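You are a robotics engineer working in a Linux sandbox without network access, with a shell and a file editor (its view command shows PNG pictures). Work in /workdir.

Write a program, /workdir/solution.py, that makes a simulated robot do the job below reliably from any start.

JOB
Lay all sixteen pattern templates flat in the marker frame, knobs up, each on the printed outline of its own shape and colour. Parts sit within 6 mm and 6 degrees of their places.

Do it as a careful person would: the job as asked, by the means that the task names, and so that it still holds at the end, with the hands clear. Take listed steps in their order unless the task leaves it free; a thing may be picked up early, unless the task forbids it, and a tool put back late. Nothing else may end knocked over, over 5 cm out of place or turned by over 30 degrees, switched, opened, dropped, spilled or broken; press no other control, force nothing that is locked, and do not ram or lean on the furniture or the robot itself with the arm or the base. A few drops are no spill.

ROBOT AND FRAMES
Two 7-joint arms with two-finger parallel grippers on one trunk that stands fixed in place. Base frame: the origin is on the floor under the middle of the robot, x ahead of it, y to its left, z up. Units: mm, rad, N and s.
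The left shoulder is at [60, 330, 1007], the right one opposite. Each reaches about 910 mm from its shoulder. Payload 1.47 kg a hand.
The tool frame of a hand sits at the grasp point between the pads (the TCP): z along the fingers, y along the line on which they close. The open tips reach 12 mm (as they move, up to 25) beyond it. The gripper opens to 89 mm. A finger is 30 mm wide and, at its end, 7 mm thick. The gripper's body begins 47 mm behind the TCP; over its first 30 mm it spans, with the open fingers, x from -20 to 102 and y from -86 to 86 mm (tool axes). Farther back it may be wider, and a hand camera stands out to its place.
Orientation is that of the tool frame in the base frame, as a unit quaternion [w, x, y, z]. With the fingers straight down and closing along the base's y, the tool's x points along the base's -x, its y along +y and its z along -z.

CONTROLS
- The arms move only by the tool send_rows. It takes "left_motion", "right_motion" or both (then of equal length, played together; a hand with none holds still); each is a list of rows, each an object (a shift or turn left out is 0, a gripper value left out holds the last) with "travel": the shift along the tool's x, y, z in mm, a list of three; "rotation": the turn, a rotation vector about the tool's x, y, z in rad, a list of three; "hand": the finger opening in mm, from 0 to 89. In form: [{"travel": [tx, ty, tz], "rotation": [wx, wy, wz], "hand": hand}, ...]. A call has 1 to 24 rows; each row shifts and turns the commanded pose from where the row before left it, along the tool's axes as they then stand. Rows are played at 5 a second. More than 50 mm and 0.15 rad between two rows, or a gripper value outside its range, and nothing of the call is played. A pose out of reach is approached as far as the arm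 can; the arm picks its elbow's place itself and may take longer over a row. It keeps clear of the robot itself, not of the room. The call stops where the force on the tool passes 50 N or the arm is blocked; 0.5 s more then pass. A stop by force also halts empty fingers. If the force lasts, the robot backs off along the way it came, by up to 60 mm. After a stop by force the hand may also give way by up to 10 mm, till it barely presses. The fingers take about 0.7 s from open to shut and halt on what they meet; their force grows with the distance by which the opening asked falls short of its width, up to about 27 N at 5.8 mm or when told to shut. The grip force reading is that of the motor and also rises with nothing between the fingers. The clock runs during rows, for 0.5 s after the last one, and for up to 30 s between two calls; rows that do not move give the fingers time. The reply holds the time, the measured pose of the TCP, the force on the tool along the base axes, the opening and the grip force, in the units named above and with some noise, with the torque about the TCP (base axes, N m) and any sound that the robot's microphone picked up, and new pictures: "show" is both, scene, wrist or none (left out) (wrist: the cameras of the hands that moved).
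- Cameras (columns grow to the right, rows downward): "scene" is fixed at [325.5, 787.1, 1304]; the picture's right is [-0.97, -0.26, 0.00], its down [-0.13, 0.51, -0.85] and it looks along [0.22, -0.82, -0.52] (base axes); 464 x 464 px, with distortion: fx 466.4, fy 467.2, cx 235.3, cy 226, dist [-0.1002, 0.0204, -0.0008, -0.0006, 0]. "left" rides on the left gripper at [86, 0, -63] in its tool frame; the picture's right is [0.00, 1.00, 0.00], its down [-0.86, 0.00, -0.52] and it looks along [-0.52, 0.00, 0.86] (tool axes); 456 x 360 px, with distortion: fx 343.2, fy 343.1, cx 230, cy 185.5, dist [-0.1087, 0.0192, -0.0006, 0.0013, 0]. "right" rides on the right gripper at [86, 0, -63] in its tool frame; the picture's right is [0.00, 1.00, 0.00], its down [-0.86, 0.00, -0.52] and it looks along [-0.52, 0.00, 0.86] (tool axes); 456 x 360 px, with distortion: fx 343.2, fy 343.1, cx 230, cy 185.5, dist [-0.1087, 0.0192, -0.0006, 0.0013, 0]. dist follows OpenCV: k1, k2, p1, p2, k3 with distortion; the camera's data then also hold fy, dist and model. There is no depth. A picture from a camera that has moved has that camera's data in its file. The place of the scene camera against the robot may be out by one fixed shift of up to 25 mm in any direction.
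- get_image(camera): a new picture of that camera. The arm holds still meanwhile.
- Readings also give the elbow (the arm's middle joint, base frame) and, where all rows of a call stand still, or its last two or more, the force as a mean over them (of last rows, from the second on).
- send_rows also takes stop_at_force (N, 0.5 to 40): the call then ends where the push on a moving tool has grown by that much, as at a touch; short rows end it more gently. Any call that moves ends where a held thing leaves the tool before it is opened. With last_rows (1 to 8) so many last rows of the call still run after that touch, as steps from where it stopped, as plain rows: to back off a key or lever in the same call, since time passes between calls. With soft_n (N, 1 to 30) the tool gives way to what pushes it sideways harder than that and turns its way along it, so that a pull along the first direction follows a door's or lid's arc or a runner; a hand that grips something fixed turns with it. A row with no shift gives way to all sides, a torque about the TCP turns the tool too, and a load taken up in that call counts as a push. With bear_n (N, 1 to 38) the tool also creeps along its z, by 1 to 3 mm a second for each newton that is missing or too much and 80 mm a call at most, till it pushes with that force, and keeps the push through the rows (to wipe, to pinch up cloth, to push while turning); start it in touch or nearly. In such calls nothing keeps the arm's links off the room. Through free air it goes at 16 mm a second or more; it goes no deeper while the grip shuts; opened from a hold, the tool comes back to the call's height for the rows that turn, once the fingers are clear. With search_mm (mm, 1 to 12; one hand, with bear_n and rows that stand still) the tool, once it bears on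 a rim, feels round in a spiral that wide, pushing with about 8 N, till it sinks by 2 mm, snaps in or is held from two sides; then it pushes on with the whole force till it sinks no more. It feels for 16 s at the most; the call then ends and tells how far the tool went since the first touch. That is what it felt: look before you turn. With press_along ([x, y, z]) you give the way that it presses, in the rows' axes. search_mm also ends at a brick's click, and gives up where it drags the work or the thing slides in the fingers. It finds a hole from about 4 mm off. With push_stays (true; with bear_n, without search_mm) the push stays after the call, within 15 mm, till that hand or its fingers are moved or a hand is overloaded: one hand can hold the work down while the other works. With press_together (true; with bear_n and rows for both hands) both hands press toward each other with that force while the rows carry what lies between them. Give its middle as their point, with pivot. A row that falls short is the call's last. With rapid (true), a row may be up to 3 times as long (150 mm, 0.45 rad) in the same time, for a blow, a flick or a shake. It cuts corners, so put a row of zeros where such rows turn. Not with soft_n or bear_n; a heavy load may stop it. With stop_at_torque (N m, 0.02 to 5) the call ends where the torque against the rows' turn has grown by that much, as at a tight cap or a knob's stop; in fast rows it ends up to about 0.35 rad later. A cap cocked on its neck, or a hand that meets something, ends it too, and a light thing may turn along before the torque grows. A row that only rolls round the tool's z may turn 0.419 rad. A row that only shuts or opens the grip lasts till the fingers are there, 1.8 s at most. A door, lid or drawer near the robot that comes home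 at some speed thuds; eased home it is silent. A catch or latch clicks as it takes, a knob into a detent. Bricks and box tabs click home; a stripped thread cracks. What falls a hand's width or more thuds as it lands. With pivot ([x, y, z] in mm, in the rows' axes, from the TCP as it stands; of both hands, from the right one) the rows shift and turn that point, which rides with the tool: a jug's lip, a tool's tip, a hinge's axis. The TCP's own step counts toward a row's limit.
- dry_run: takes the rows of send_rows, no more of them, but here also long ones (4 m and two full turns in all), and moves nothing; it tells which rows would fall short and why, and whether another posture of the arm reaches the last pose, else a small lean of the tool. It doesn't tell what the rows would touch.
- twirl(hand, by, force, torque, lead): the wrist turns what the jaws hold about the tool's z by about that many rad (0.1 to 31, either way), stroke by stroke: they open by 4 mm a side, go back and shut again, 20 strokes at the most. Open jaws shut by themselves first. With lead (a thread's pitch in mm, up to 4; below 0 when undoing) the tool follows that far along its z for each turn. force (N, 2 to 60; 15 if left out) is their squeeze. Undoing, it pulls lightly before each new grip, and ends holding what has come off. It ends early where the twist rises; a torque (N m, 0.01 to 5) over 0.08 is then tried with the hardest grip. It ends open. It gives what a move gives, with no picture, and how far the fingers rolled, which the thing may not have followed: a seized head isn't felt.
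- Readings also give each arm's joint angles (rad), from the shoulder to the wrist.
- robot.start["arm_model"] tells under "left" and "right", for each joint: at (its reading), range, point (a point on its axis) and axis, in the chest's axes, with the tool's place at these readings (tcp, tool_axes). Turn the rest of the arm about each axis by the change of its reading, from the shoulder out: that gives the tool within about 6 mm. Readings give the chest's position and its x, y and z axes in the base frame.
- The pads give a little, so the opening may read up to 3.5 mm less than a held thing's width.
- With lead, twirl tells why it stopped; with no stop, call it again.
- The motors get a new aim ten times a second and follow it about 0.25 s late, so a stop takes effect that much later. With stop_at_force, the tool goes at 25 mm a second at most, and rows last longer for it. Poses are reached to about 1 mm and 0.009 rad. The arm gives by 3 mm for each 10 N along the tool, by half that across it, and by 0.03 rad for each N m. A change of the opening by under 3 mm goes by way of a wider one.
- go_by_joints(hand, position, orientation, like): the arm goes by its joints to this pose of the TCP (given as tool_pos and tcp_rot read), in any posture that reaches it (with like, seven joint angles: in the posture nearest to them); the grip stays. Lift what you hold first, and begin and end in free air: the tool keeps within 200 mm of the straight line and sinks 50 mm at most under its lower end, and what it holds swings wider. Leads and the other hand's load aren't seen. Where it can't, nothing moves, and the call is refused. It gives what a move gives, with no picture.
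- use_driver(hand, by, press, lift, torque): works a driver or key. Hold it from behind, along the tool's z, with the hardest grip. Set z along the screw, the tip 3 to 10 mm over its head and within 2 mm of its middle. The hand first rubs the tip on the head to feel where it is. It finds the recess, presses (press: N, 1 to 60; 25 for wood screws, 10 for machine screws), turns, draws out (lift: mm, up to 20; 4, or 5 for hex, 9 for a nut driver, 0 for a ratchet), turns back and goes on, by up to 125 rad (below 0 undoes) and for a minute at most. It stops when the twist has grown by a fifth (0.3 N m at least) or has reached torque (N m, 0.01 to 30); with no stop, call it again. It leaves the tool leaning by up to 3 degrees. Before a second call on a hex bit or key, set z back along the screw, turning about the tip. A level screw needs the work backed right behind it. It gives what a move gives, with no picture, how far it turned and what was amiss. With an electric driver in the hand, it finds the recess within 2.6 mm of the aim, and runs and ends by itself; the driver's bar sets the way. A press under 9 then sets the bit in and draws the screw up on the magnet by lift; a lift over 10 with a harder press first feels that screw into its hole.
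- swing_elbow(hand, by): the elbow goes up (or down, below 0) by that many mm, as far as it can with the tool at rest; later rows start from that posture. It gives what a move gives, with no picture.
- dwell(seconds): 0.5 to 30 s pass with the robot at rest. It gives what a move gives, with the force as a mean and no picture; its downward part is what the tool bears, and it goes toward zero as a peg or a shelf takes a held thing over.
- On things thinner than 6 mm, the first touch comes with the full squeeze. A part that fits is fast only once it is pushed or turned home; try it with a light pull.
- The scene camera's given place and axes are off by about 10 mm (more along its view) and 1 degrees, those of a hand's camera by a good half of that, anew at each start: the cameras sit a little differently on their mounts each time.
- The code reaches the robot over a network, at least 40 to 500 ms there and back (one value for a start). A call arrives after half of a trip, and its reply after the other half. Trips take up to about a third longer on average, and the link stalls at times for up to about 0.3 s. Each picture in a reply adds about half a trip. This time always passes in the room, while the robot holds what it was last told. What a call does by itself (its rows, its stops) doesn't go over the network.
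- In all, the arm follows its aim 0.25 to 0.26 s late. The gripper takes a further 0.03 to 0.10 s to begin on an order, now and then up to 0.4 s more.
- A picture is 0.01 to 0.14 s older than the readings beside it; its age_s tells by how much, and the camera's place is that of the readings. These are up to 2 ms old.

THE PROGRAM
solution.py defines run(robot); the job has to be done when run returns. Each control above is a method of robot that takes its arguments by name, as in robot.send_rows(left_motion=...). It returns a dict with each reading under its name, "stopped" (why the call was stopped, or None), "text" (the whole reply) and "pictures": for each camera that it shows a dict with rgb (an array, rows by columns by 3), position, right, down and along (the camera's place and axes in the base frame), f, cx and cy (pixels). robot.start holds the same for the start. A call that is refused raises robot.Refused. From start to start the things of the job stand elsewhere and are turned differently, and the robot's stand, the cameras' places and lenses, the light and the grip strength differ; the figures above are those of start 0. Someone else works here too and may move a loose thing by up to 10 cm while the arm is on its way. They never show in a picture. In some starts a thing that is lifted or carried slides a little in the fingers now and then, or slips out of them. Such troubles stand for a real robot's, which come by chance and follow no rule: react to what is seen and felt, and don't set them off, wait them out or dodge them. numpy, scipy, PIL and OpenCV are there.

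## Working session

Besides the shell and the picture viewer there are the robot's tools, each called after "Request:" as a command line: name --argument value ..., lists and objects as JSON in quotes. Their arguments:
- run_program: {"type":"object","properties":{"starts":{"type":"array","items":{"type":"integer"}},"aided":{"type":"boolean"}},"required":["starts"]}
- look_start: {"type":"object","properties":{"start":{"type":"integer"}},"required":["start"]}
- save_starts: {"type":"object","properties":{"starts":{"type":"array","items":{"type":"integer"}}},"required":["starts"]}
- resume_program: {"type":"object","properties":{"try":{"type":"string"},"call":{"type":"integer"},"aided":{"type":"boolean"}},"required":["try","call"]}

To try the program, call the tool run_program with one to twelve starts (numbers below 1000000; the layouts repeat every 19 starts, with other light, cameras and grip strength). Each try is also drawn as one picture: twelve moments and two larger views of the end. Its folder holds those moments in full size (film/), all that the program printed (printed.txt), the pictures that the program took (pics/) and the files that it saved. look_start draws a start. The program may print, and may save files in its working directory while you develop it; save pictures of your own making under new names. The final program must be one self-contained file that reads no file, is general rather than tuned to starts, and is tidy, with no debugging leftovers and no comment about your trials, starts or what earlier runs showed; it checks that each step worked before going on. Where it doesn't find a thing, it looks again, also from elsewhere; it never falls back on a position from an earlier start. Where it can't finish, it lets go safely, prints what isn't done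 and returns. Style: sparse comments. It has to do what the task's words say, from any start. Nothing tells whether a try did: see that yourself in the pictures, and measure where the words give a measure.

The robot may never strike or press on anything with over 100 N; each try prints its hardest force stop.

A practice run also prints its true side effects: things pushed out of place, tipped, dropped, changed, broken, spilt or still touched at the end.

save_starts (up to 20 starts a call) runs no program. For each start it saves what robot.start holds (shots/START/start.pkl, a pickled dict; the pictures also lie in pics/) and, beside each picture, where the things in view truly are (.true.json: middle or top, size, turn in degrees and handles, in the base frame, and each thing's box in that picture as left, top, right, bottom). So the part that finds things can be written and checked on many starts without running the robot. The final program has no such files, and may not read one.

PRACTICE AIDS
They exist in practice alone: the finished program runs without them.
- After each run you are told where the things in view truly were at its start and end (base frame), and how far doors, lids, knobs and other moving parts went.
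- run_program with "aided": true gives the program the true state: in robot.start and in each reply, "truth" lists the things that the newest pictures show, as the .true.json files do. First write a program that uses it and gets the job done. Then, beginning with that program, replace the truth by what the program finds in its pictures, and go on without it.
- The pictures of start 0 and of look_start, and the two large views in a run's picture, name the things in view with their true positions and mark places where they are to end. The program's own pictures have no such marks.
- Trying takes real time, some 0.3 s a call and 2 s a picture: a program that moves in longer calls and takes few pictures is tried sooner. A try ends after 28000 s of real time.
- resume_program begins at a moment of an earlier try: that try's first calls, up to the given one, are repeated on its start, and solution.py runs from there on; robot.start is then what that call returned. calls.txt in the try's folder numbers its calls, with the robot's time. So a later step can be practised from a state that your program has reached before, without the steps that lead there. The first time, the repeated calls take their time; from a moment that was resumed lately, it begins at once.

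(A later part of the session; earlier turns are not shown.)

```bash
cd /workdir && cat src/p2_vision.py
```

```text
# ---------------------------------------------------------------- pictures

class View:
    """An undistorted hand-camera picture and the camera's pose."""

    PAD = 14

    def __init__(self, picture, tool, gap):
        self.tool, self.gap = tool, gap
        self.axes = Rotation.from_matrix(
            np.column_stack([picture["right"], picture["down"], picture["along"]])).as_matrix()
        self.f = picture["f"]
        self.centre = np.array([picture["cx"], picture["cy"]]) + self.PAD
        lens = np.array([[self.f, 0, picture["cx"]], [0, picture.get("fy", self.f), picture["cy"]], [0, 0, 1]])
        ideal = np.array([[self.f, 0, self.centre[0]], [0, self.f, self.centre[1]], [0, 0, 1]])
        h, w = picture["rgb"].shape[:2]
        u, v = cv2.initUndistortRectifyMap(lens, np.array(picture.get("dist", np.zeros(5)), float), None, ideal,
                                           (w + 2 * self.PAD, h + 2 * self.PAD), cv2.CV_32FC1)
        self.raw = cv2.remap(picture["rgb"], u, v, cv2.INTER_CUBIC, borderMode=cv2.BORDER_REPLICATE)
        self.inside = ((u > 1) & (u < w - 2) & (v > 1) & (v < h - 2)).astype(np.uint8)
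        self.inside[[0, -1]] = self.inside[:, [0, -1]] = 0
        self.calibrate(pose(CAMERA[:3, :3].T @ CAMERA[:3, 3]), np.ones(3))

    def calibrate(self, mount, gains):
        self.place(pose(self.tool[:3, 3], self.axes) @ mount)
        self.gains = gains.astype(np.float32)
        fingers = self.cover(finger_solids(self.tool, self.gap))
        self.clear = cv2.erode(self.inside & ~fingers, np.ones((7, 7), np.uint8)) > 0

    def place(self, T):
        self.T, self.back, self.eye = T, inv(T), T[:3, 3]

    @property
    def rgb(self):
        return self.raw * self.gains

    def project(self, points):
        X = apply(self.back, points)
        return self.centre + self.f * X[..., :2] / np.maximum(X[..., 2:], 1.0)

    def rays(self, pixels):
        return raised((pixels - self.centre) / self.f, 1.0) @ self.T[:3, :3].T

    def on_plane(self, pixels, z):
        d = self.rays(pixels)
        return self.eye + d * ((z - self.eye[2]) / np.minimum(d[..., 2], -1e-3))[..., None]

    def scale(self, points):
        """Millimetres to a pixel at these points."""
        return np.median(np.linalg.norm(points - self.eye, axis=-1)) / self.f

    def sees(self, points):
        u, v = np.rint(self.project(points)).astype(int).T
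        h, w = self.clear.shape
        return self.clear[np.clip(v, 0, h - 1), np.clip(u, 0, w - 1)]

    def cover(self, solids):
        mask = np.zeros(self.inside.shape, np.uint8)
        for solid in solids:
            pixels = np.clip(self.project(solid.corners), -2000, 2000)
            cv2.fillConvexPoly(mask, cv2.convexHull(np.rint(pixels * 8).astype(np.int32)), 1, shift=3)
        return mask

    def sample(self, pixels):
        pixels = pixels.astype(np.float32)
        return cv2.remap(self.raw, pixels[..., 0], pixels[..., 1], cv2.INTER_LINEAR) * self.gains

    def visible(self, points, solids, margin, colour=None):
        """Points in sight; plates of the given colour spoil them from behind too."""
        ok = self.sees(points)
        for solid in solids:
            if ok.any():
                begin = -1.0 if colour and solid.colour == colour else 0.0
                ok[ok] = ~solid.crossed(points[ok], self.eye, margin, begin)
        return ok


def tint(rgb, colour):
    r, g, b = np.moveaxis(rgb, -1, 0)
    return (1.3 * r - 1.95 * g + 0.65 * b if colour == "orange" else b - r) / (r + g + b + 30)


def coloured(rgb):
    return np.maximum(tint(rgb, "orange"), tint(rgb, "teal")) > 0.05


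def brightness(rgb):
    return np.log(rgb.max(-1) + 10)


def disc(radius):
    size = 2 * int(round(radius)) + 1
    return cv2.getStructuringElement(cv2.MORPH_ELLIPSE, (size, size))


def colour_mask(view, colour):
    rgb = cv2.GaussianBlur(view.rgb, (0, 0), 0.7)
    chroma = tint(rgb, colour) * (rgb.sum(-1) + 30)
    return (tint(rgb, colour) > 0.065) & (chroma > np.maximum(0.42 * cv2.dilate(chroma, disc(3)), 14)) & view.clear


# ---------------------------------------------------------------- edge measurements

class Marks:
    """Points of a model, each with the picture line on which it was found."""

    def __init__(self, view, points=np.zeros((0, 3)), normal=np.zeros((0, 2)), pixel=np.zeros((0, 2)),
                 sigma=np.zeros(0), tried=0, reach=2):
        self.view, self.points, self.normal = view, points, normal
        self.pixel, self.sigma, self.tried = pixel, sigma, tried
        self.reach = np.full(len(points), reach)

    def residual(self, T):
        return ((self.view.project(apply(T, self.points)) - self.pixel) * self.normal).sum(1)

    def jacobian(self, T):
        C = self.view.back @ T
        X = apply(C, self.points)
        g = np.c_[self.normal, -(self.normal * X[:, :2]).sum(1) / X[:, 2]] * (self.view.f / X[:, 2:])
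        g = g @ C[:3, :3]
        return np.hstack([g, np.cross(self.points, g)])


def picture_normals(view, T, points, along, outward):
    pixel = view.project(apply(T, points))
    t = unit(view.project(apply(T, points + 0.1 * along)) - pixel)
    n = np.stack([-t[:, 1], t[:, 0]], 1)
    out = view.project(apply(T, points + 0.1 * outward)) - pixel
    return pixel, n * np.where((n * out).sum(1) < 0, -1, 1)[:, None]


def find_steps(view, T, points, along, outward, sigma, feature, least, reach):
    """Finds where a feature falls by at least so much on the way out across each point's edge."""
    if not len(points):
        return Marks(view)
    reach = max(2, round(reach / view.scale(apply(T, points))))
    pixel, n = picture_normals(view, T, points, along, outward)
    side = np.stack([-n[:, 1], n[:, 0]], 1)[:, None] * 0.7

    def profile(t):
        line = pixel[:, None] + n[:, None] * t[..., None]
        return (view.sample(line - side) + view.sample(line + side)) / 2

    t = np.arange(-2 * reach - 5, 2 * reach + 6) / 2
    windows = np.lib.stride_tricks.sliding_window_view(feature(profile(t[None])), 11, axis=1)
    fall = windows @ np.array([1, 2, 3, 3, 2, 0, -2, -3, -3, -2, -1]) / 11
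    t = t[5:-5]
    best = (fall * np.exp(-0.3 * (t / reach) ** 2)).argmax(1)
    ok = (fall[np.arange(len(best)), best] > least) & (best > 0) & (best < len(t) - 1)
    at = t[best]
    for _ in range(2):
        colours = profile(at[:, None] + np.linspace(-2, 2, 9))
        span = colours[:, 0] - colours[:, -1]
        power = (span ** 2).sum(1) + 1e-6
        share = np.clip(((colours - colours[:, -1:]) * span[:, None]).sum(2) / power[:, None], 0, 1)
        at = at + (share.sum(1) - 0.5) / 2 - 2
    ok &= (power > 12 ** 2) & (abs(at - t[best]) < 1.8)
    return Marks(view, points[ok], n[ok], (pixel + n * at[:, None])[ok], sigma[ok], len(points), reach)


def flat_directions(outward):
    return raised(np.stack([-outward[:, 1], outward[:, 0]], 1), 0.0), raised(outward, 0.0)


def plate_marks(view, T, shape, solids, reach):
    eye = apply(inv(T), view.eye)
    facing = ((eye[:2] - shape.points) * shape.outward).sum(1)
    distance = np.linalg.norm(eye - raised(shape.points, 0.0), axis=1)
    width = np.maximum(facing, 0) * PLATE * view.f / distance ** 2
    # A side face of a few pixels blurs into its two edges.
    blurred = np.clip(5 - width, 0, 1)
    points = raised(shape.points, np.where(facing > 0, blurred * PLATE / 2, PLATE))
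    if eye[2] < 0:
        points[:, 2] = PLATE - points[:, 2]
    sigma = 0.35 + 0.4 * width * blurred + 0.2 * (facing > 0)
    ok = view.visible(apply(T, points), solids + shape.solids(T)[1:], 3 * distance.mean() / view.f, shape.colour)
    along, outward = flat_directions(shape.outward[ok])
    return find_steps(view, T, points[ok], along, outward, sigma[ok], lambda c: tint(c, shape.colour), 0.03, reach)


def knob_marks(view, T, solids, reach):
    eye = apply(inv(T), view.eye)
    facing = ((eye[:2] - RING * KNOB) * RING).sum(1) > 0
    points = raised(RING * KNOB, np.where(facing, PLATE, HEIGHT - 1.0))
    along, outward = flat_directions(RING)
    away = np.linalg.norm(eye[:2])
    if away > 0.25 * eye[2]:
        angles = np.arctan2(eye[1], eye[0]) + np.arccos(KNOB / away) * np.repeat([1, -1], 4)
        sides = np.stack([np.cos(angles), np.sin(angles)], 1)
        points = np.vstack([points, raised(sides * KNOB, np.tile(np.linspace(PLATE + 2, HEIGHT - 3, 4), 2))])
        along, outward = np.vstack([along, np.tile(UP, (8, 1))]), np.vstack([outward, raised(sides, 0.0)])
    ok = view.visible(apply(T, points), solids, 1.0)
    return find_steps(view, T, points[ok], along[ok], outward[ok], np.full(ok.sum(), 0.6),
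                      lambda c: -brightness(c), 0.22, reach)


def piece_marks(view, T, shape, solids, reach):
    if not view.sees(apply(T, raised(shape.rim, PLATE))).any():
        return [Marks(view), Marks(view)]
    solids = [s for s in solids if (s.low[:2] < T[:2, 3] + 130).all() and (s.high[:2] > T[:2, 3] - 130).all()]
    return [plate_marks(view, T, shape, solids, reach), knob_marks(view, T, solids, reach)]


class Print:
    """The dark lines printed on the frame's floor, as brightness profiles across them."""

    ACROSS = np.arange(-20, 21) * 0.15

    def __init__(self):
        sheet = np.full((2300, 3200), 190, np.uint8)
        points, outward = [], []
        for slot in SLOTS:
            for by, shade in ((0.0, 60), (0.8, 170)):
                cv2.fillPoly(sheet, [np.rint((inset(slot.outline, by) + (160, 115)) * 160).astype(np.int32)],
                             shade, shift=4)
            p, n = edge_points(inset(slot.outline, 0.4), 4.0, 3.0)
            keep = (abs(p) < FRAME_INNER - 3.5).all(1)
            points.append(p[keep])
            outward.append(n[keep])
        self.points, self.outward = np.vstack(points), np.vstack(outward)
        grid = ((self.points[:, None] + self.outward[:, None] * self.ACROSS[:, None] + (160, 115)) * 10)
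        grid = grid.astype(np.float32)
        self.profiles = cv2.remap(sheet, grid[..., 0], grid[..., 1], cv2.INTER_LINEAR).astype(float)
        self.trend = np.linalg.qr(np.stack([np.ones(41), self.ACROSS], 1))[0]

    def marks(self, view, T, solids, reach):
        points = raised(self.points, 0.0)
        ok = view.visible(apply(T, points), solids, 2.5)
        if not ok.any():
            return Marks(view)
        points, (along, outward) = points[ok], flat_directions(self.outward[ok])
        scale = view.scale(apply(T, points))
        reach = max(2.0, reach / scale)
        steps = int(reach * scale / 0.15) + 2
        line = points[:, None] + outward[:, None] * (np.arange(-20 - steps, 21 + steps) * 0.15)[:, None]
        seen = sum(view.sample(view.project(apply(T, line + along[:, None] * s))).mean(-1) for s in (-1.2, 0, 1.2))
        extra = max(reach / 4 - 0.5, 0.01) * scale
        seen = gaussian_filter1d(seen, extra / 0.15, axis=1, mode="nearest")
        model = gaussian_filter1d(self.profiles[ok], np.hypot(0.85 * scale, extra) / 0.15, axis=1, mode="nearest")
        model = unit(model - model @ self.trend @ self.trend.T)
        windows = np.lib.stride_tricks.sliding_window_view(seen, 41, axis=1)
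        windows = windows - windows @ self.trend @ self.trend.T
        match = np.einsum("nkt,nt->nk", windows, model) / (np.linalg.norm(windows, axis=2) + 3)
        best = match.argmax(1)
        k, i = np.clip(best, 1, 2 * steps - 1), np.arange(len(best))
        a, b, c = match[i, k - 1], match[i, k], match[i, k + 1]
        offset = (k - steps + 0.5 * (a - c) / np.minimum(a - 2 * b + c, -1e-9)) * 0.15
        good = (k == best) & (b > 0.75)
        _, n = picture_normals(view, T, points, along, outward)
        pixel = view.project(apply(T, points + outward * offset[:, None]))
        return Marks(view, points[good], n[good], pixel[good], np.full(good.sum(), 0.25), len(points), reach)


PRINT = Print()
RIM_POINTS, RIM_OUTWARD = edge_points(rectangle(*-FRAME_OUTER, *FRAME_OUTER), 6.0, 4.0)


def rim_marks(view, T, solids, reach):
    points = raised(RIM_POINTS, FRAME_RIM)
    ok = ((apply(inv(T), view.eye)[:2] - RIM_POINTS) * RIM_OUTWARD).sum(1) < 0
    ok &= view.visible(apply(T, points), solids, 1.5)
    along, outward = flat_directions(RIM_OUTWARD[ok])
    return find_steps(view, T, points[ok], along, outward, np.full(ok.sum(), 0.8), brightness, 0.2, reach)


class Fit:
    """Moves a pose onto what is measured. The prior's spread is given along its own or other axes."""

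    def __init__(self, T, measure, spread, reaches, prior=None, axes=np.eye(3)):
        prior = T if prior is None else prior
        weigh = np.kron(np.eye(2), axes.T) / np.array(spread, float)[:, None]
        stiff = weigh.T @ weigh
        for reach in reaches:
            marks = measure(T, reach)
            sigma = np.concatenate([m.sigma for m in marks])
            for width in np.concatenate([m.reach for m in marks]) / np.array([[1.5], [2.5], [4], [4]]):
                r = np.concatenate([m.residual(T) for m in marks])
                J = np.vstack([m.jacobian(T) for m in marks])
                w = 1 / sigma ** 2 / (1 + (r / np.maximum(width, 1.3 * sigma)) ** 2) ** 2
                off = inv(prior) @ T
                self.information = J.T @ (J * w[:, None]) + stiff
                step = np.linalg.solve(self.information, -J.T @ (w * r) - stiff @ np.r_[off[:3, 3], rotvec(off)])
                T = T @ pose(step[:3], step[3:])
        self.T, self.marks = T, marks
        self.found, self.tried = self.count(marks)
        self.share = self.found / max(self.tried, 1)
        self.error = np.sqrt(np.diag(np.linalg.inv(self.information)))

    def count(self, marks):
        return (sum(int((abs(m.residual(self.T)) < 0.4 + 1.3 * m.sigma).sum()) for m in marks),
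                sum(m.tried for m in marks))

    def share_in(self, view):
        found, tried = self.count([m for m in self.marks if m.view is view])
        return found / (tried + 1)


# ---------------------------------------------------------------- maps of the table

class Map:
    """Pictures laid on a level plane; rows run along x, columns along y."""

    def __init__(self, views, z, cell, low=(200, -760), high=(1020, 660)):
        self.low, self.cell = np.array(low, float), cell
        x, y = np.meshgrid(np.arange(low[0], high[0], cell), np.arange(low[1], high[1], cell), indexing="ij")
        points = raised(np.stack([x, y], -1), z)
        total, weight = np.zeros(x.shape + (3,), np.float32), np.zeros(x.shape, np.float32)
        for view in views:
            steep = unit(view.eye - points)[..., 2]
            w = view.sees(points.reshape(-1, 3)).reshape(x.shape) * steep ** 12
            total += view.sample(view.project(points)) * w[..., None]
            weight += w
        self.known = weight > 1e-4
        self.rgb = total / np.maximum(weight, 1e-9)[..., None]

    def draw(self, polygons, yaw, half):
        size = 2 * int(half / self.cell) + 1
        image = np.zeros((size, size), np.float32)
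        for outline, value in polygons:
            p = apply(level((0, 0, 0), yaw), raised(outline, 0.0))[:, 1::-1] / self.cell + size // 2
            cv2.fillPoly(image, [np.rint(p * 8).astype(np.int32)], float(value), shift=3)
        return image

    def match(self, layers, yaws, half):
        """Best score, place and turn for (picture, polygons) pairs, by their summed product."""
        best = (-np.inf, None, None)
        for yaw in yaws:
            score = sum(cv2.filter2D((picture * self.known).astype(np.float32), -1, self.draw(polygons, yaw, half),
                                     borderType=cv2.BORDER_CONSTANT) for picture, polygons in layers)
            at = np.unravel_index(score.argmax(), score.shape)
            if score[at] > best[0]:
                best = (score[at], self.low + np.array(at) * self.cell, yaw)
        return best[0] * self.cell ** 2, best[1], best[2]


def greenness(rgb):
    r, g, b = np.moveaxis(rgb, -1, 0)
    return np.minimum(g - r, 1.3 * (g - b)) / (r + g + b + 20)


def mat_shade(views):
    """The colour of the dark grey mat, which fills much of any wide view."""
    pixels = np.vstack([v.raw[v.clear][::7] for v in views]).astype(float)
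    total = pixels.sum(1)
    dull = pixels[(np.ptp(pixels, axis=1) < 0.07 * total + 3) & (total > 110) & (total < 330)]
    return np.median(dull, 0)


def spot_frame(chart, yaws):
    warm = chart.rgb @ (3.5, -2, -1.5) / (chart.rgb.sum(-1) + 20)
    lit = np.clip(brightness(chart.rgb) - np.log(95), -0.25, 0.25) * 4
    hue = np.clip((warm - 0.12) / 0.15, -1, 1) * (lit > 0)
    outer = rectangle(*-FRAME_OUTER, *FRAME_OUTER)
    cells = [(slot.outline, 1 if slot.shape.colour == "orange" else -1.5) for slot in SLOTS]
    return chart.match([(hue, cells), (lit, [(inset(outer, -15), -0.7), (outer, 0.35)])], yaws, 225)


def spot_wall(chart, beyond):
    """The line where the green table top ends at the light wall: x = a + b y."""
    green = cv2.GaussianBlur(np.clip(greenness(chart.rgb), -0.02, 0.06), (0, 0), 0.8)
    plain = chart.known & ~coloured(chart.rgb)
    light = plain & (chart.rgb.mean(-1) > 90) & (green < 0.02)
    behind = np.roll(light, -12, 0) & np.roll(light, -22, 0)
    fall = (np.roll(green, 3, 0) - np.roll(green, -3, 0)) * (np.roll(plain, 3, 0) & np.roll(plain, -3, 0) & behind)
    fall[:int((beyond - chart.low[0]) / chart.cell)] = 0
    y = chart.low[1] + np.arange(fall.shape[1]) * chart.cell
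    rows, columns = np.indices(fall.shape, np.float32)
    best = (-np.inf, None, None)
    for slope in np.linspace(-0.1, 0.1, 81):
        score = cv2.remap(fall, columns, rows + np.float32(slope * y / chart.cell), cv2.INTER_LINEAR).sum(1)
        if score.max() > best[0]:
            best = (score.max(), chart.low[0] + score.argmax() * chart.cell, slope)
    return best[0] * chart.cell, best[1], best[2]


def spot_board(chart, yaws):
    green = np.clip((greenness(chart.rgb) - 0.02) / 0.015, -1, 1)
    mat = np.where(green < 0, -green * (chart.rgb.max(-1) < 110), -green) * ~coloured(chart.rgb)
    outline = rectangle(*-BOARD_HALF, *BOARD_HALF)
    return chart.match([(mat, [(inset(outline, -20), -1), (outline, 1), (inset(outline, 20), 0)])], yaws, 480)


# ---------------------------------------------------------------- the frame

def fit_frame(views, T, solids, spread, reaches, laid=()):
    """Fits the printed lines, the rim and the templates laid in it, given as (shape, pose in the frame)."""
    def measure(at, reach):
        own = [shape.solids(at @ place) for shape, place in laid]
        hiding = solids + rim_solids(at)
        marks = [PRINT.marks(view, at, hiding + sum(own, []), reach) for view in views]
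        marks += [rim_marks(view, at, solids + sum(own, []), reach) for view in views]
        for i, (shape, place) in enumerate(laid):
            others = hiding + sum(own[:i] + own[i + 1:], [])
            for view in views:
                for m in piece_marks(view, at @ place, shape, others, reach):
                    m.points, m.sigma = apply(place, m.points), 2 * m.sigma
                    marks.append(m)
        return marks
    return Fit(T, measure, spread, reaches)


def fit_mounts(groups, frame):
    """The frame's pose and each camera's mount from fits of the frame in groups of pictures."""
    def unpack(x):
        return (level(frame[:3, 3] + x[:3], yaw_of(frame) + x[3] / 200),
                [pose(CAMERA[:3, :3].T @ CAMERA[:3, 3] + m[:3], m[3:] / 200) for m in x[4:].reshape(-1, 6)])

    def residuals(x):
        T, mounts = unpack(x)
        parts = []
        for fits, mount in zip(groups, mounts):
            for fit in fits:
                lines = fit.marks[0]
                lines.view.place(pose(lines.view.tool[:3, 3], lines.view.axes) @ mount)
                parts.append(lines.residual(T))
        return np.concatenate(parts + [x[4:] / 10])

    result = least_squares(residuals, np.zeros(4 + 6 * len(groups)), loss="soft_l1", f_scale=0.5, diff_step=None)
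    return (*unpack(result.x), np.percentile(abs(result.fun), 80))
```

```bash
cd /workdir && cat src/p2b_detect.py src/p3_motion.py
```

```text
# ---------------------------------------------------------------- finding templates

class Piece:
    """A template, the pictures that show it where it is now, and the slot it is seated in."""

    def __init__(self, shape, T, views=()):
        self.shape, self.T, self.views = shape, T, list(views)
        self.slot, self.failures = None, 0

    def solids(self):
        return self.shape.solids(self.T)


def solids_of(pieces):
    return [solid for piece in pieces for solid in piece.solids()]


class Patches:
    """A picture's patches of one colour: the knobs on them and the distance from their borders."""

    def __init__(self, view, colour, z):
        self.view = view
        mask = colour_mask(view, colour).astype(np.uint8)
        size = np.clip(KNOB / view.scale(view.on_plane(view.centre, z)), 4, 16)
        light = brightness(view.rgb)
        spot = cv2.GaussianBlur(light, (0, 0), 1.5 * size) - cv2.GaussianBlur(light, (0, 0), 0.6 * size)
        peaks = (spot == cv2.dilate(spot, disc(size))) & (spot > 0.17) & view.clear & (mask == 0)
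        peaks &= cv2.GaussianBlur(mask.astype(np.float32), (0, 0), 1.3 * size) > 0.3
        self.knobs = np.argwhere(peaks)[:, ::-1].astype(float)
        self.strengths = spot[peaks]
        mask = cv2.morphologyEx(mask, cv2.MORPH_OPEN, disc(1))
        outer = cv2.findContours(mask, cv2.RETR_EXTERNAL, cv2.CHAIN_APPROX_SIMPLE)[0]
        cv2.drawContours(mask, outer, -1, 1, -1)
        near = cv2.dilate(peaks.astype(np.uint8), disc(2.5 * size)) > 0
        knob = cv2.morphologyEx((near & (light < np.log(62))).astype(np.uint8), cv2.MORPH_OPEN, disc(size / 2))
        clear = view.clear & (cv2.dilate(knob, disc(2)) == 0)
        border = (mask > cv2.erode(mask, disc(1))) & (cv2.erode(clear.astype(np.uint8), disc(2)) > 0)
        distance = cv2.distanceTransform((~border).astype(np.uint8), cv2.DIST_L2, 3)
        self.distance = np.where(clear, np.where(mask > 0, -distance, distance), np.nan).astype(np.float32)

    def misfit(self, points):
        """How far (mm, capped) points of an outline lie off the border; a neighbour may continue the patch."""
        flat = points.reshape(-1, 3)
        u, v = np.rint(self.view.project(flat)).astype(int).T
        h, w = self.distance.shape
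        d = self.distance[np.clip(v, 0, h - 1), np.clip(u, 0, w - 1)]
        d = d * self.view.scale(flat[:50])
        return np.where(d < 0, np.minimum(-d, 5), np.minimum(d, 8)).reshape(points.shape[:-1])


def outline_misfit(shape, poses, patches):
    points = raised(shape.rim[::max(1, len(shape.rim) // 36)], PLATE - 1)
    points = points @ poses[:, :3, :3].transpose(0, 2, 1) + poses[:, None, :3, 3]
    misfit = np.array([p.misfit(points) for p in patches])
    misfit = (np.nansum(misfit, 2) + 3.0 * 3) / (np.isfinite(misfit).sum(2) + 3)
    return np.average(np.sort(misfit, 0), 0, 0.55 ** np.arange(len(patches)))


def fit_piece(shape, T, views, solids, spread, reaches, **options):
    def measure(at, reach):
        return [m for view in views for m in piece_marks(view, at, shape, solids, reach)]
    return Fit(T, measure, spread, reaches, **options)


def best_views(views, point, count):
    """The pictures that show a place's surroundings best."""
    around = point + raised(np.vstack([RING[::2] * 18, RING[::2] * 50]), 0.0)
    merit = [view.sees(around).mean() ** 2 * view.sees(point[None])[0] * unit(view.eye - point)[2] ** 2
             / np.linalg.norm(view.eye - point) for view in views]
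    return [views[i] for i in np.argsort(merit)[::-1][:count] if merit[i] > 0]


TILTS = [np.zeros(3)] + [raised(d * angle, 0.0) for angle, step in ((0.3, 2), (0.6, 2)) for d in RING[::step]]
TURNS = np.array([pose(rot=tilt) @ level((0, 0, 0), yaw) @ pose((0, 0, -(PLATE + HEIGHT) / 2))
                  for tilt in TILTS for yaw in np.radians(np.arange(0, 360, 8))])


def identify(view, pixel, colour, patches, solids, table):
    """The template whose knob shows at a pixel, with its misfit."""
    knobs = [view.on_plane(pixel, table + height) for height in (14, 20, 26, 34)]
    views = best_views(list(patches), knobs[2], 4)
    near = [patches[v][colour] for v in views]
    guesses = []
    for shape in SHAPES.values():
        if shape.colour == colour:
            poses = np.concatenate([shifted(TURNS, knob) for knob in knobs])
            misfit = outline_misfit(shape, poses, near) + 0.6 * np.arccos(np.clip(poses[:, 2, 2], -1, 1))
            for _ in range(3):
                best = poses[misfit.argmin()]
                guesses.append((misfit.min(), shape, best))
                alike = np.cos(yaw_of(best) - np.arctan2(poses[:, 1, 0] - poses[:, 0, 1], poses[:, 0, 0] + poses[:, 1, 1]))
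                misfit[(alike > 0.85) & (poses[:, :3, 2] @ best[:3, 2] > 0.9)] = 99
    guesses.sort(key=lambda guess: guess[0])
    found = []
    for misfit, shape, T in guesses[:7]:
        if misfit < min(guesses[0][0] + 0.9, 4.0):
            fit = fit_piece(shape, T, views, solids, (8, 8, 6, 0.3, 0.3, 0.3), (7, 4, 2, 1))
            found.append((outline_misfit(shape, fit.T[None], near)[0] + 3 * (1 - fit.share), Piece(shape, fit.T, views), fit))
    return min(found, key=lambda f: f[0], default=(99, None, None))


def find_pieces(views, known, solids, table, wanted):
    """Templates in the pictures beside the known ones; wanted tells whether a place is of interest."""
    patches = {view: {colour: Patches(view, colour, table + 26) for colour in ("orange", "teal")} for view in views}
    knobs = [(unit(view.rays(pixel))[2] - 0.5 * strength, view, pixel, colour)
             for view in views for colour, p in patches[view].items() for pixel, strength in zip(p.knobs, p.strengths)]
    found, failed = [], []
    for _, view, pixel, colour in sorted(knobs, key=lambda knob: knob[0]):
        place = view.on_plane(pixel, table + 24)
        explained = view.cover([Solid(inset(p.shape.outline, -5), -2, HEIGHT, p.T) for p in known + found
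                                if np.linalg.norm(p.T[:2, 3] - place[:2]) < 100])
        if explained[int(pixel[1]), int(pixel[0])] or not wanted(place):
            continue
        if sum(np.linalg.norm(place - other) < 12 for other in failed) < 3:
            misfit, piece, fit = identify(view, pixel, colour, patches, solids + solids_of(known + found), table)
            if misfit < 2.6:
                piece.misfit, piece.fit = misfit, fit
                found.append(piece)
            else:
                failed.append(place)
                DEBUG and print("failed", place, misfit, piece and piece.shape.name)
    return found
DEBUG = False


def painted(piece):
    """Whether some picture shows the template's colour all over its plate."""
    points = apply(piece.T, raised(piece.shape.points - 4 * piece.shape.outward, PLATE))
    for view in piece.views:
        seen = points[view.visible(points, piece.solids()[1:], 2.0)]
        if len(seen) > 8 and (tint(view.sample(view.project(seen)[None]), piece.shape.colour) > 0.065).mean() > 0.8:
            return True
    return False


# ---------------------------------------------------------------- room for the hand

def block_points(xs, ys, zs):
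    return np.stack(np.meshgrid(xs, ys, zs), -1).reshape(-1, 3).astype(float)


BODY_POINTS = np.vstack([
    block_points([-22, 0, 22], [-52, -26, 0, 26, 52], [-47]),
    block_points([-31, 31], [-52, 0, 52], [-90]),
    block_points([-61], [-24, 0, 24], [-88, -128]),
    block_points([74], [-14, -5, 5, 14], [-74, -98]),
    block_points([84, 94], [-14, -5, 5, 14], [-58]),
    block_points([104], [-14, -5, 5, 14], [-66, -86]),
    raised(RING[::2] * 43, -160.0), raised(RING[::2] * 43, -290.0)])


def finger_points(gap):
    h = gap / 2
    one = np.vstack([block_points(np.linspace(-15, 15, 7), [h, h + 7], [FINGERTIP]),
                     block_points([-15, 15], [h, h + 7], [19]),
                     block_points(np.linspace(-15, 15, 7), [h, h + 13], [13]),
                     block_points([-15, -5, 5, 15], [h + 13], [2]),
                     block_points([-15, 15], [h + 26], [-14]),
                     block_points([-12, 12], [h + 46], [-55])])
    return np.vstack([one, one * (1, -1, 1)])


class Room:
    """The wall, the table top and the things on it."""

    def __init__(self, wall, table, solids):
        self.wall, self.table, self.solids = wall, table, solids
        self.top = max([table] + [solid.high[2] for solid in solids])

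    def to_wall(self, points):
        return self.wall[0] + self.wall[1] * points[..., 1] - points[..., 0]

    def clearance(self, poses, points):
        """For each pose, how far (30 at most) the points that ride on it stay off everything."""
        P = points @ poses[:, :3, :3].transpose(0, 2, 1) + poses[:, None, :3, 3]
        d = np.minimum(np.minimum(self.to_wall(P), P[..., 2] - self.table), 30.0)
        low, high = P.min((0, 1)), P.max((0, 1))
        for solid in self.solids:
            if (solid.low - 30 < high).all() and (solid.high + 30 > low).all():
                near = ((P > solid.low - 30) & (P < solid.high + 30)).all(-1)
                d[near] = np.minimum(d[near], solid.distance(P[near]))
        return d.min(1)

    def slack(self, tools, gap):
        """Room left beyond the margins, which are narrow for the fingers."""
        tools = np.reshape(tools, (-1, 4, 4))
        return np.minimum(4 * (self.clearance(tools, finger_points(gap)) - 0.5),
                          self.clearance(tools, BODY_POINTS) - 4)


def between(A, B, step=40.0, turn=0.13):
    """Poses from A (left out) to B."""
    spin = rotvec(B[:3, :3] @ A[:3, :3].T)
    shift = B[:3, 3] - A[:3, 3]
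    count = max(1, int(np.ceil(max(np.linalg.norm(shift) / step, np.linalg.norm(spin) / turn))))
    return [pose(A[:3, 3] + shift * t, pose(rot=spin * t)[:3, :3] @ A[:3, :3])
            for t in np.arange(1, count + 1) / count]


# ---------------------------------------------------------------- the arms

class Retry(Exception):
    """A step did not work; the job looks again and plans anew."""


class Kinematics:
    def __init__(self, start, name):
        model = start["arm_model"][name]
        chest = pose(start["chest position"], Rotation.from_matrix(np.array(start["chest axes"]).T).as_matrix())
        self.at, self.range = np.array(model["at"]), np.array(model["range"])
        self.points = apply(chest, np.array(model["point"]))
        self.axes = unit(np.array(model["axis"]) @ chest[:3, :3].T)
        self.tool = chest @ pose(model["tcp"], Rotation.from_matrix(np.array(model["tool_axes"]).T).as_matrix())
        self.shoulder = self.points[0]

    def forward(self, q):
        """Tool poses and Jacobians for rows of joint angles."""
        R, t = np.tile(np.eye(3), (len(q), 1, 1)), np.zeros((len(q), 3))
        points, axes = [], []
        for point, axis, angle in zip(self.points, self.axes, (q - self.at).T):
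            points.append(R @ point + t)
            axes.append(R @ axis)
            R = R @ Rotation.from_rotvec(angle[:, None] * axis).as_matrix()
            t = points[-1] - R @ point
        T = np.tile(np.eye(4), (len(q), 1, 1))
        T[:, :3, :3], T[:, :3, 3] = R @ self.tool[:3, :3], R @ self.tool[:3, 3] + t
        points, axes = np.stack(points, 1), np.stack(axes, 1)
        return T, np.concatenate([np.cross(axes, T[:, None, :3, 3] - points) / 300, axes], 2)

    def track(self, q, tools, steps, free):
        for _ in range(steps):
            T, J = self.forward(q)
            error = np.hstack([(tools[:, :3, 3] - T[:, :3, 3]) / 300,
                               rotvec(tools[:, :3, :3] @ T[:, :3, :3].transpose(0, 2, 1))])
            J = J * np.array(free)[:, None]
            step = (J @ np.linalg.solve(J.transpose(0, 2, 1) @ J + 1e-3 * np.eye(6), error[..., None]))[..., 0]
            q = q + step / np.maximum(1, abs(step).max(1) / 0.4)[:, None]
        return q, np.linalg.norm(error, axis=1)

    def ease(self, q, error):
        """How far (rad) a posture is from a joint's end, a stretched arm or a straight wrist."""
        ends = np.minimum(q - self.range[:, 0], self.range[:, 1] - q).min(1)
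        ease = np.minimum.reduce([ends - 0.1, q[:, 3] - 0.72, q[:, 5] - 0.2])
        return np.where(error < 0.005, ease, -1.0)

    def solve(self, tools):
        """Elbow-up postures for tool poses, and their ease."""
        tools = np.reshape(tools, (-1, 4, 4))
        wrist = tools[:, :3, 3] - 247 * tools[:, :3, 2] - self.shoulder
        q = np.tile([0, 0.4, 0, 1.7, 0, 1.0, 0], (len(tools), 1))
        q[:, 0] = np.arctan2(wrist[:, 1], wrist[:, 0]) * np.sign(self.axes[0, 2])
        T, J = self.forward(q)
        x = tools[:, :3, 0]
        q[:, 6] = np.arctan2((np.cross(T[:, :3, 0], x) * J[:, 6, 3:]).sum(1), (T[:, :3, 0] * x).sum(1))
        q, error = self.track(q, tools, 11, [1, 1, 0, 1, 1, 1, 1])
        q[:, 6] = wrap(q[:, 6])
        return q, self.ease(q, error)


class Arm:
    def __init__(self, robot, name):
        self.robot, self.name = robot, name
        self.side = 1 if name == "left" else -1
        self.kinematics = Kinematics(robot.start, name)
        self.mount, self.gains = pose(CAMERA[:3, :3].T @ CAMERA[:3, 3]), np.ones(3)
        self.read(robot.start)
        self.aim = self.tool
        self.home = pose((300, 470 * self.side, 1000), tool_turn(0.5 * self.side, 0))

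    def read(self, reply):
        w, x, y, z = reply[self.name + "_tcp_rot"]
        self.tool = pose(reply[self.name + "_tool_pos"], Rotation.from_quat([x, y, z, w]).as_matrix())
        self.q = np.array(reply[self.name + "_joint angles"])
        self.gap = reply[self.name + "_finger_gap"]
        self.force = np.array(reply.get(self.name + "_mean force", reply[self.name + "_wrist_force"]))
        self.torque = np.array(reply[self.name + "_wrist_torque"])
        self.reply = reply

    def holds(self):
        return 10.5 < self.gap < 17

    def view(self):
        view = View(self.reply["pictures"][self.name], self.tool, self.gap)
        view.arm = self
        view.calibrate(self.mount, self.gains)
        return view

    def look(self):
        self.send([self.aim], show="wrist")
        return self.view()

    def rows(self, path):
        rows, last = [], self.aim
        for tool in path:
            step, last = inv(last) @ tool, tool
            rows.append({"travel": step[:3, 3].tolist(), "rotation": rotvec(step).tolist()})
        return rows

    def send(self, path, gap=None, **options):
        """Plays a path; tells whether it ran to its end."""
        for first in range(0, len(path), 24):
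            part = path[first:first + 24]
            rows = self.rows(part)
            if gap is not None:
                rows[0]["hand"] = float(gap)
            self.read(self.robot.send_rows(**{self.name + "_motion": rows}, **options))
            if any("out of reach" in key for key in self.reply):
                self.aim = self.tool
                raise Retry("the arm fell short")
            if self.reply["stopped"]:
                self.aim = self.tool
                return False
            self.aim = part[-1]
        return True

    def move(self, *tools, gap=None, **options):
        """Through free air, coming gently to rest."""
        path = [self.aim] + [T for A, B in zip((self.aim,) + tools, tools) for T in between(A, B)]
        if not self.send(path[1:-1] + between(path[-2], path[-1], 14.0, 0.06) + [path[-1]], gap, **options):
            raise Retry(self.reply["stopped"])

    def feel(self, tool, force=3.0, step=4.0):
        """A slow move that ends at a touch; tells whether it arrived."""
        return self.send(between(self.aim, tool, step, 0.008 * step) + [tool], stop_at_force=force)

    def trim(self, tool, within=0.45):
        """Takes out what the readings show to be left of a move."""
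        for _ in range(3):
            shift, spin = tool[:3, 3] - self.tool[:3, 3], rotvec(tool[:3, :3] @ self.tool[:3, :3].T)
            if np.linalg.norm(shift[:2]) < within and abs(shift[2]) < 2 * within and abs(spin).max() < 0.013 * within:
                break
            self.aim = self.tool
            self.move(tool)

    def grip(self, gap):
        self.send([self.aim] * 3, gap)

    def can_play(self, path):
        picked = np.unique(np.rint(np.linspace(0, len(path) - 1, 24)).astype(int))
        reply = self.robot.dry_run(**{self.name + "_motion": self.rows([path[i] for i in picked])})
        return "short" not in reply["text"]

    def swing(self, tool, q):
        x, y, z, w = Rotation.from_matrix(tool[:3, :3]).as_quat().tolist()
        try:
            self.read(self.robot.go_by_joints(hand=self.name, position=tool[:3, 3].tolist(),
                                              orientation=[w, x, y, z], like=q.tolist()))
        except self.robot.Refused:
            return False
        if self.reply["stopped"] or np.linalg.norm(self.tool[:3, 3] - tool[:3, 3]) > 8:
            self.aim = self.tool
            raise Retry("a swing of the arm ended early")
        self.aim = tool
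        return True

    def travel(self, tool, room, load=None):
        """To a pose in the elbow-up posture, drawing up and back from the wall as far as is needed."""
        points = np.vstack([BODY_POINTS, finger_points(self.gap)] + ([] if load is None else [load]))

        def drawn_back(T, height, distance):
            p = T[:3, 3]
            return shifted(T, (min(0, room.to_wall(p) - distance), 0, max(0, room.table + height - p[2])))

        for height, distance in ((120, 0), (140, 110), (160, 170), (200, 230), (260, 300)):
            start, end = drawn_back(self.aim, height, distance), drawn_back(tool, height, distance)
            q, ease = self.kinematics.solve(end)
            here, error = self.kinematics.track(self.q[None], start[None], 8, np.ones(7))
            sweep = self.kinematics.forward(here + (q - here) * np.linspace(0, 1, 25)[:, None])[0]
            if ease[0] < -0.25 or error[0] > 0.02 or room.clearance(sweep, points).min() < 30:
                continue
            if np.linalg.norm(start[:3, 3] - self.aim[:3, 3]) > 1:
                self.move(shifted(self.aim, UP * (start[2, 3] - self.aim[2, 3])), start)
            if self.swing(end, q[0]) or self.swing_by_stages(end, q[0], here[0]):
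                if np.linalg.norm(tool[:3, 3] - end[:3, 3]) > 1:
                    self.move(shifted(tool, UP * (end[2, 3] - tool[2, 3])), tool)
                return
        raise Retry("no free way for the arm")

    def swing_by_stages(self, tool, q, here):
        stages = here + (q - here) * np.array([[1 / 3], [2 / 3]])
        return all(self.swing(T, s) for T, s in zip([*self.kinematics.forward(stages)[0], tool], [*stages, q]))

    def carry(self, tool, room, load, then):
        """Takes a load low over everything to a pose, from which a further one must be in reach."""
        points = np.vstack([BODY_POINTS, finger_points(self.gap), load])
        q = self.kinematics.solve(tool)[0][0]
        shift = tool[:3, 3] - self.aim[:3, 3]
        t = np.linspace(0, 1, 2 + int(max(np.linalg.norm(shift) / 35, abs(q - self.q).max() / 0.09)))[:, None]
        path = self.kinematics.forward(self.q + (q - self.q) * t)[0]
        path[0], path[-1] = self.aim, tool
        path[:, :3, 3] = self.aim[:3, 3] + shift * t
        P = points @ path[:, :3, :3].transpose(0, 2, 1) + path[:, None, :3, 3]
        path[:, 0, 3] -= np.maximum(0, 20 - room.to_wall(P).min(1))
        path[:, 2, 3] += np.maximum(0, room.top + 9 - P[..., 2].min(1))
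        if self.can_play([*path, tool, then]):
            self.move(*path, tool)
        else:
            self.travel(tool, room, load)
```

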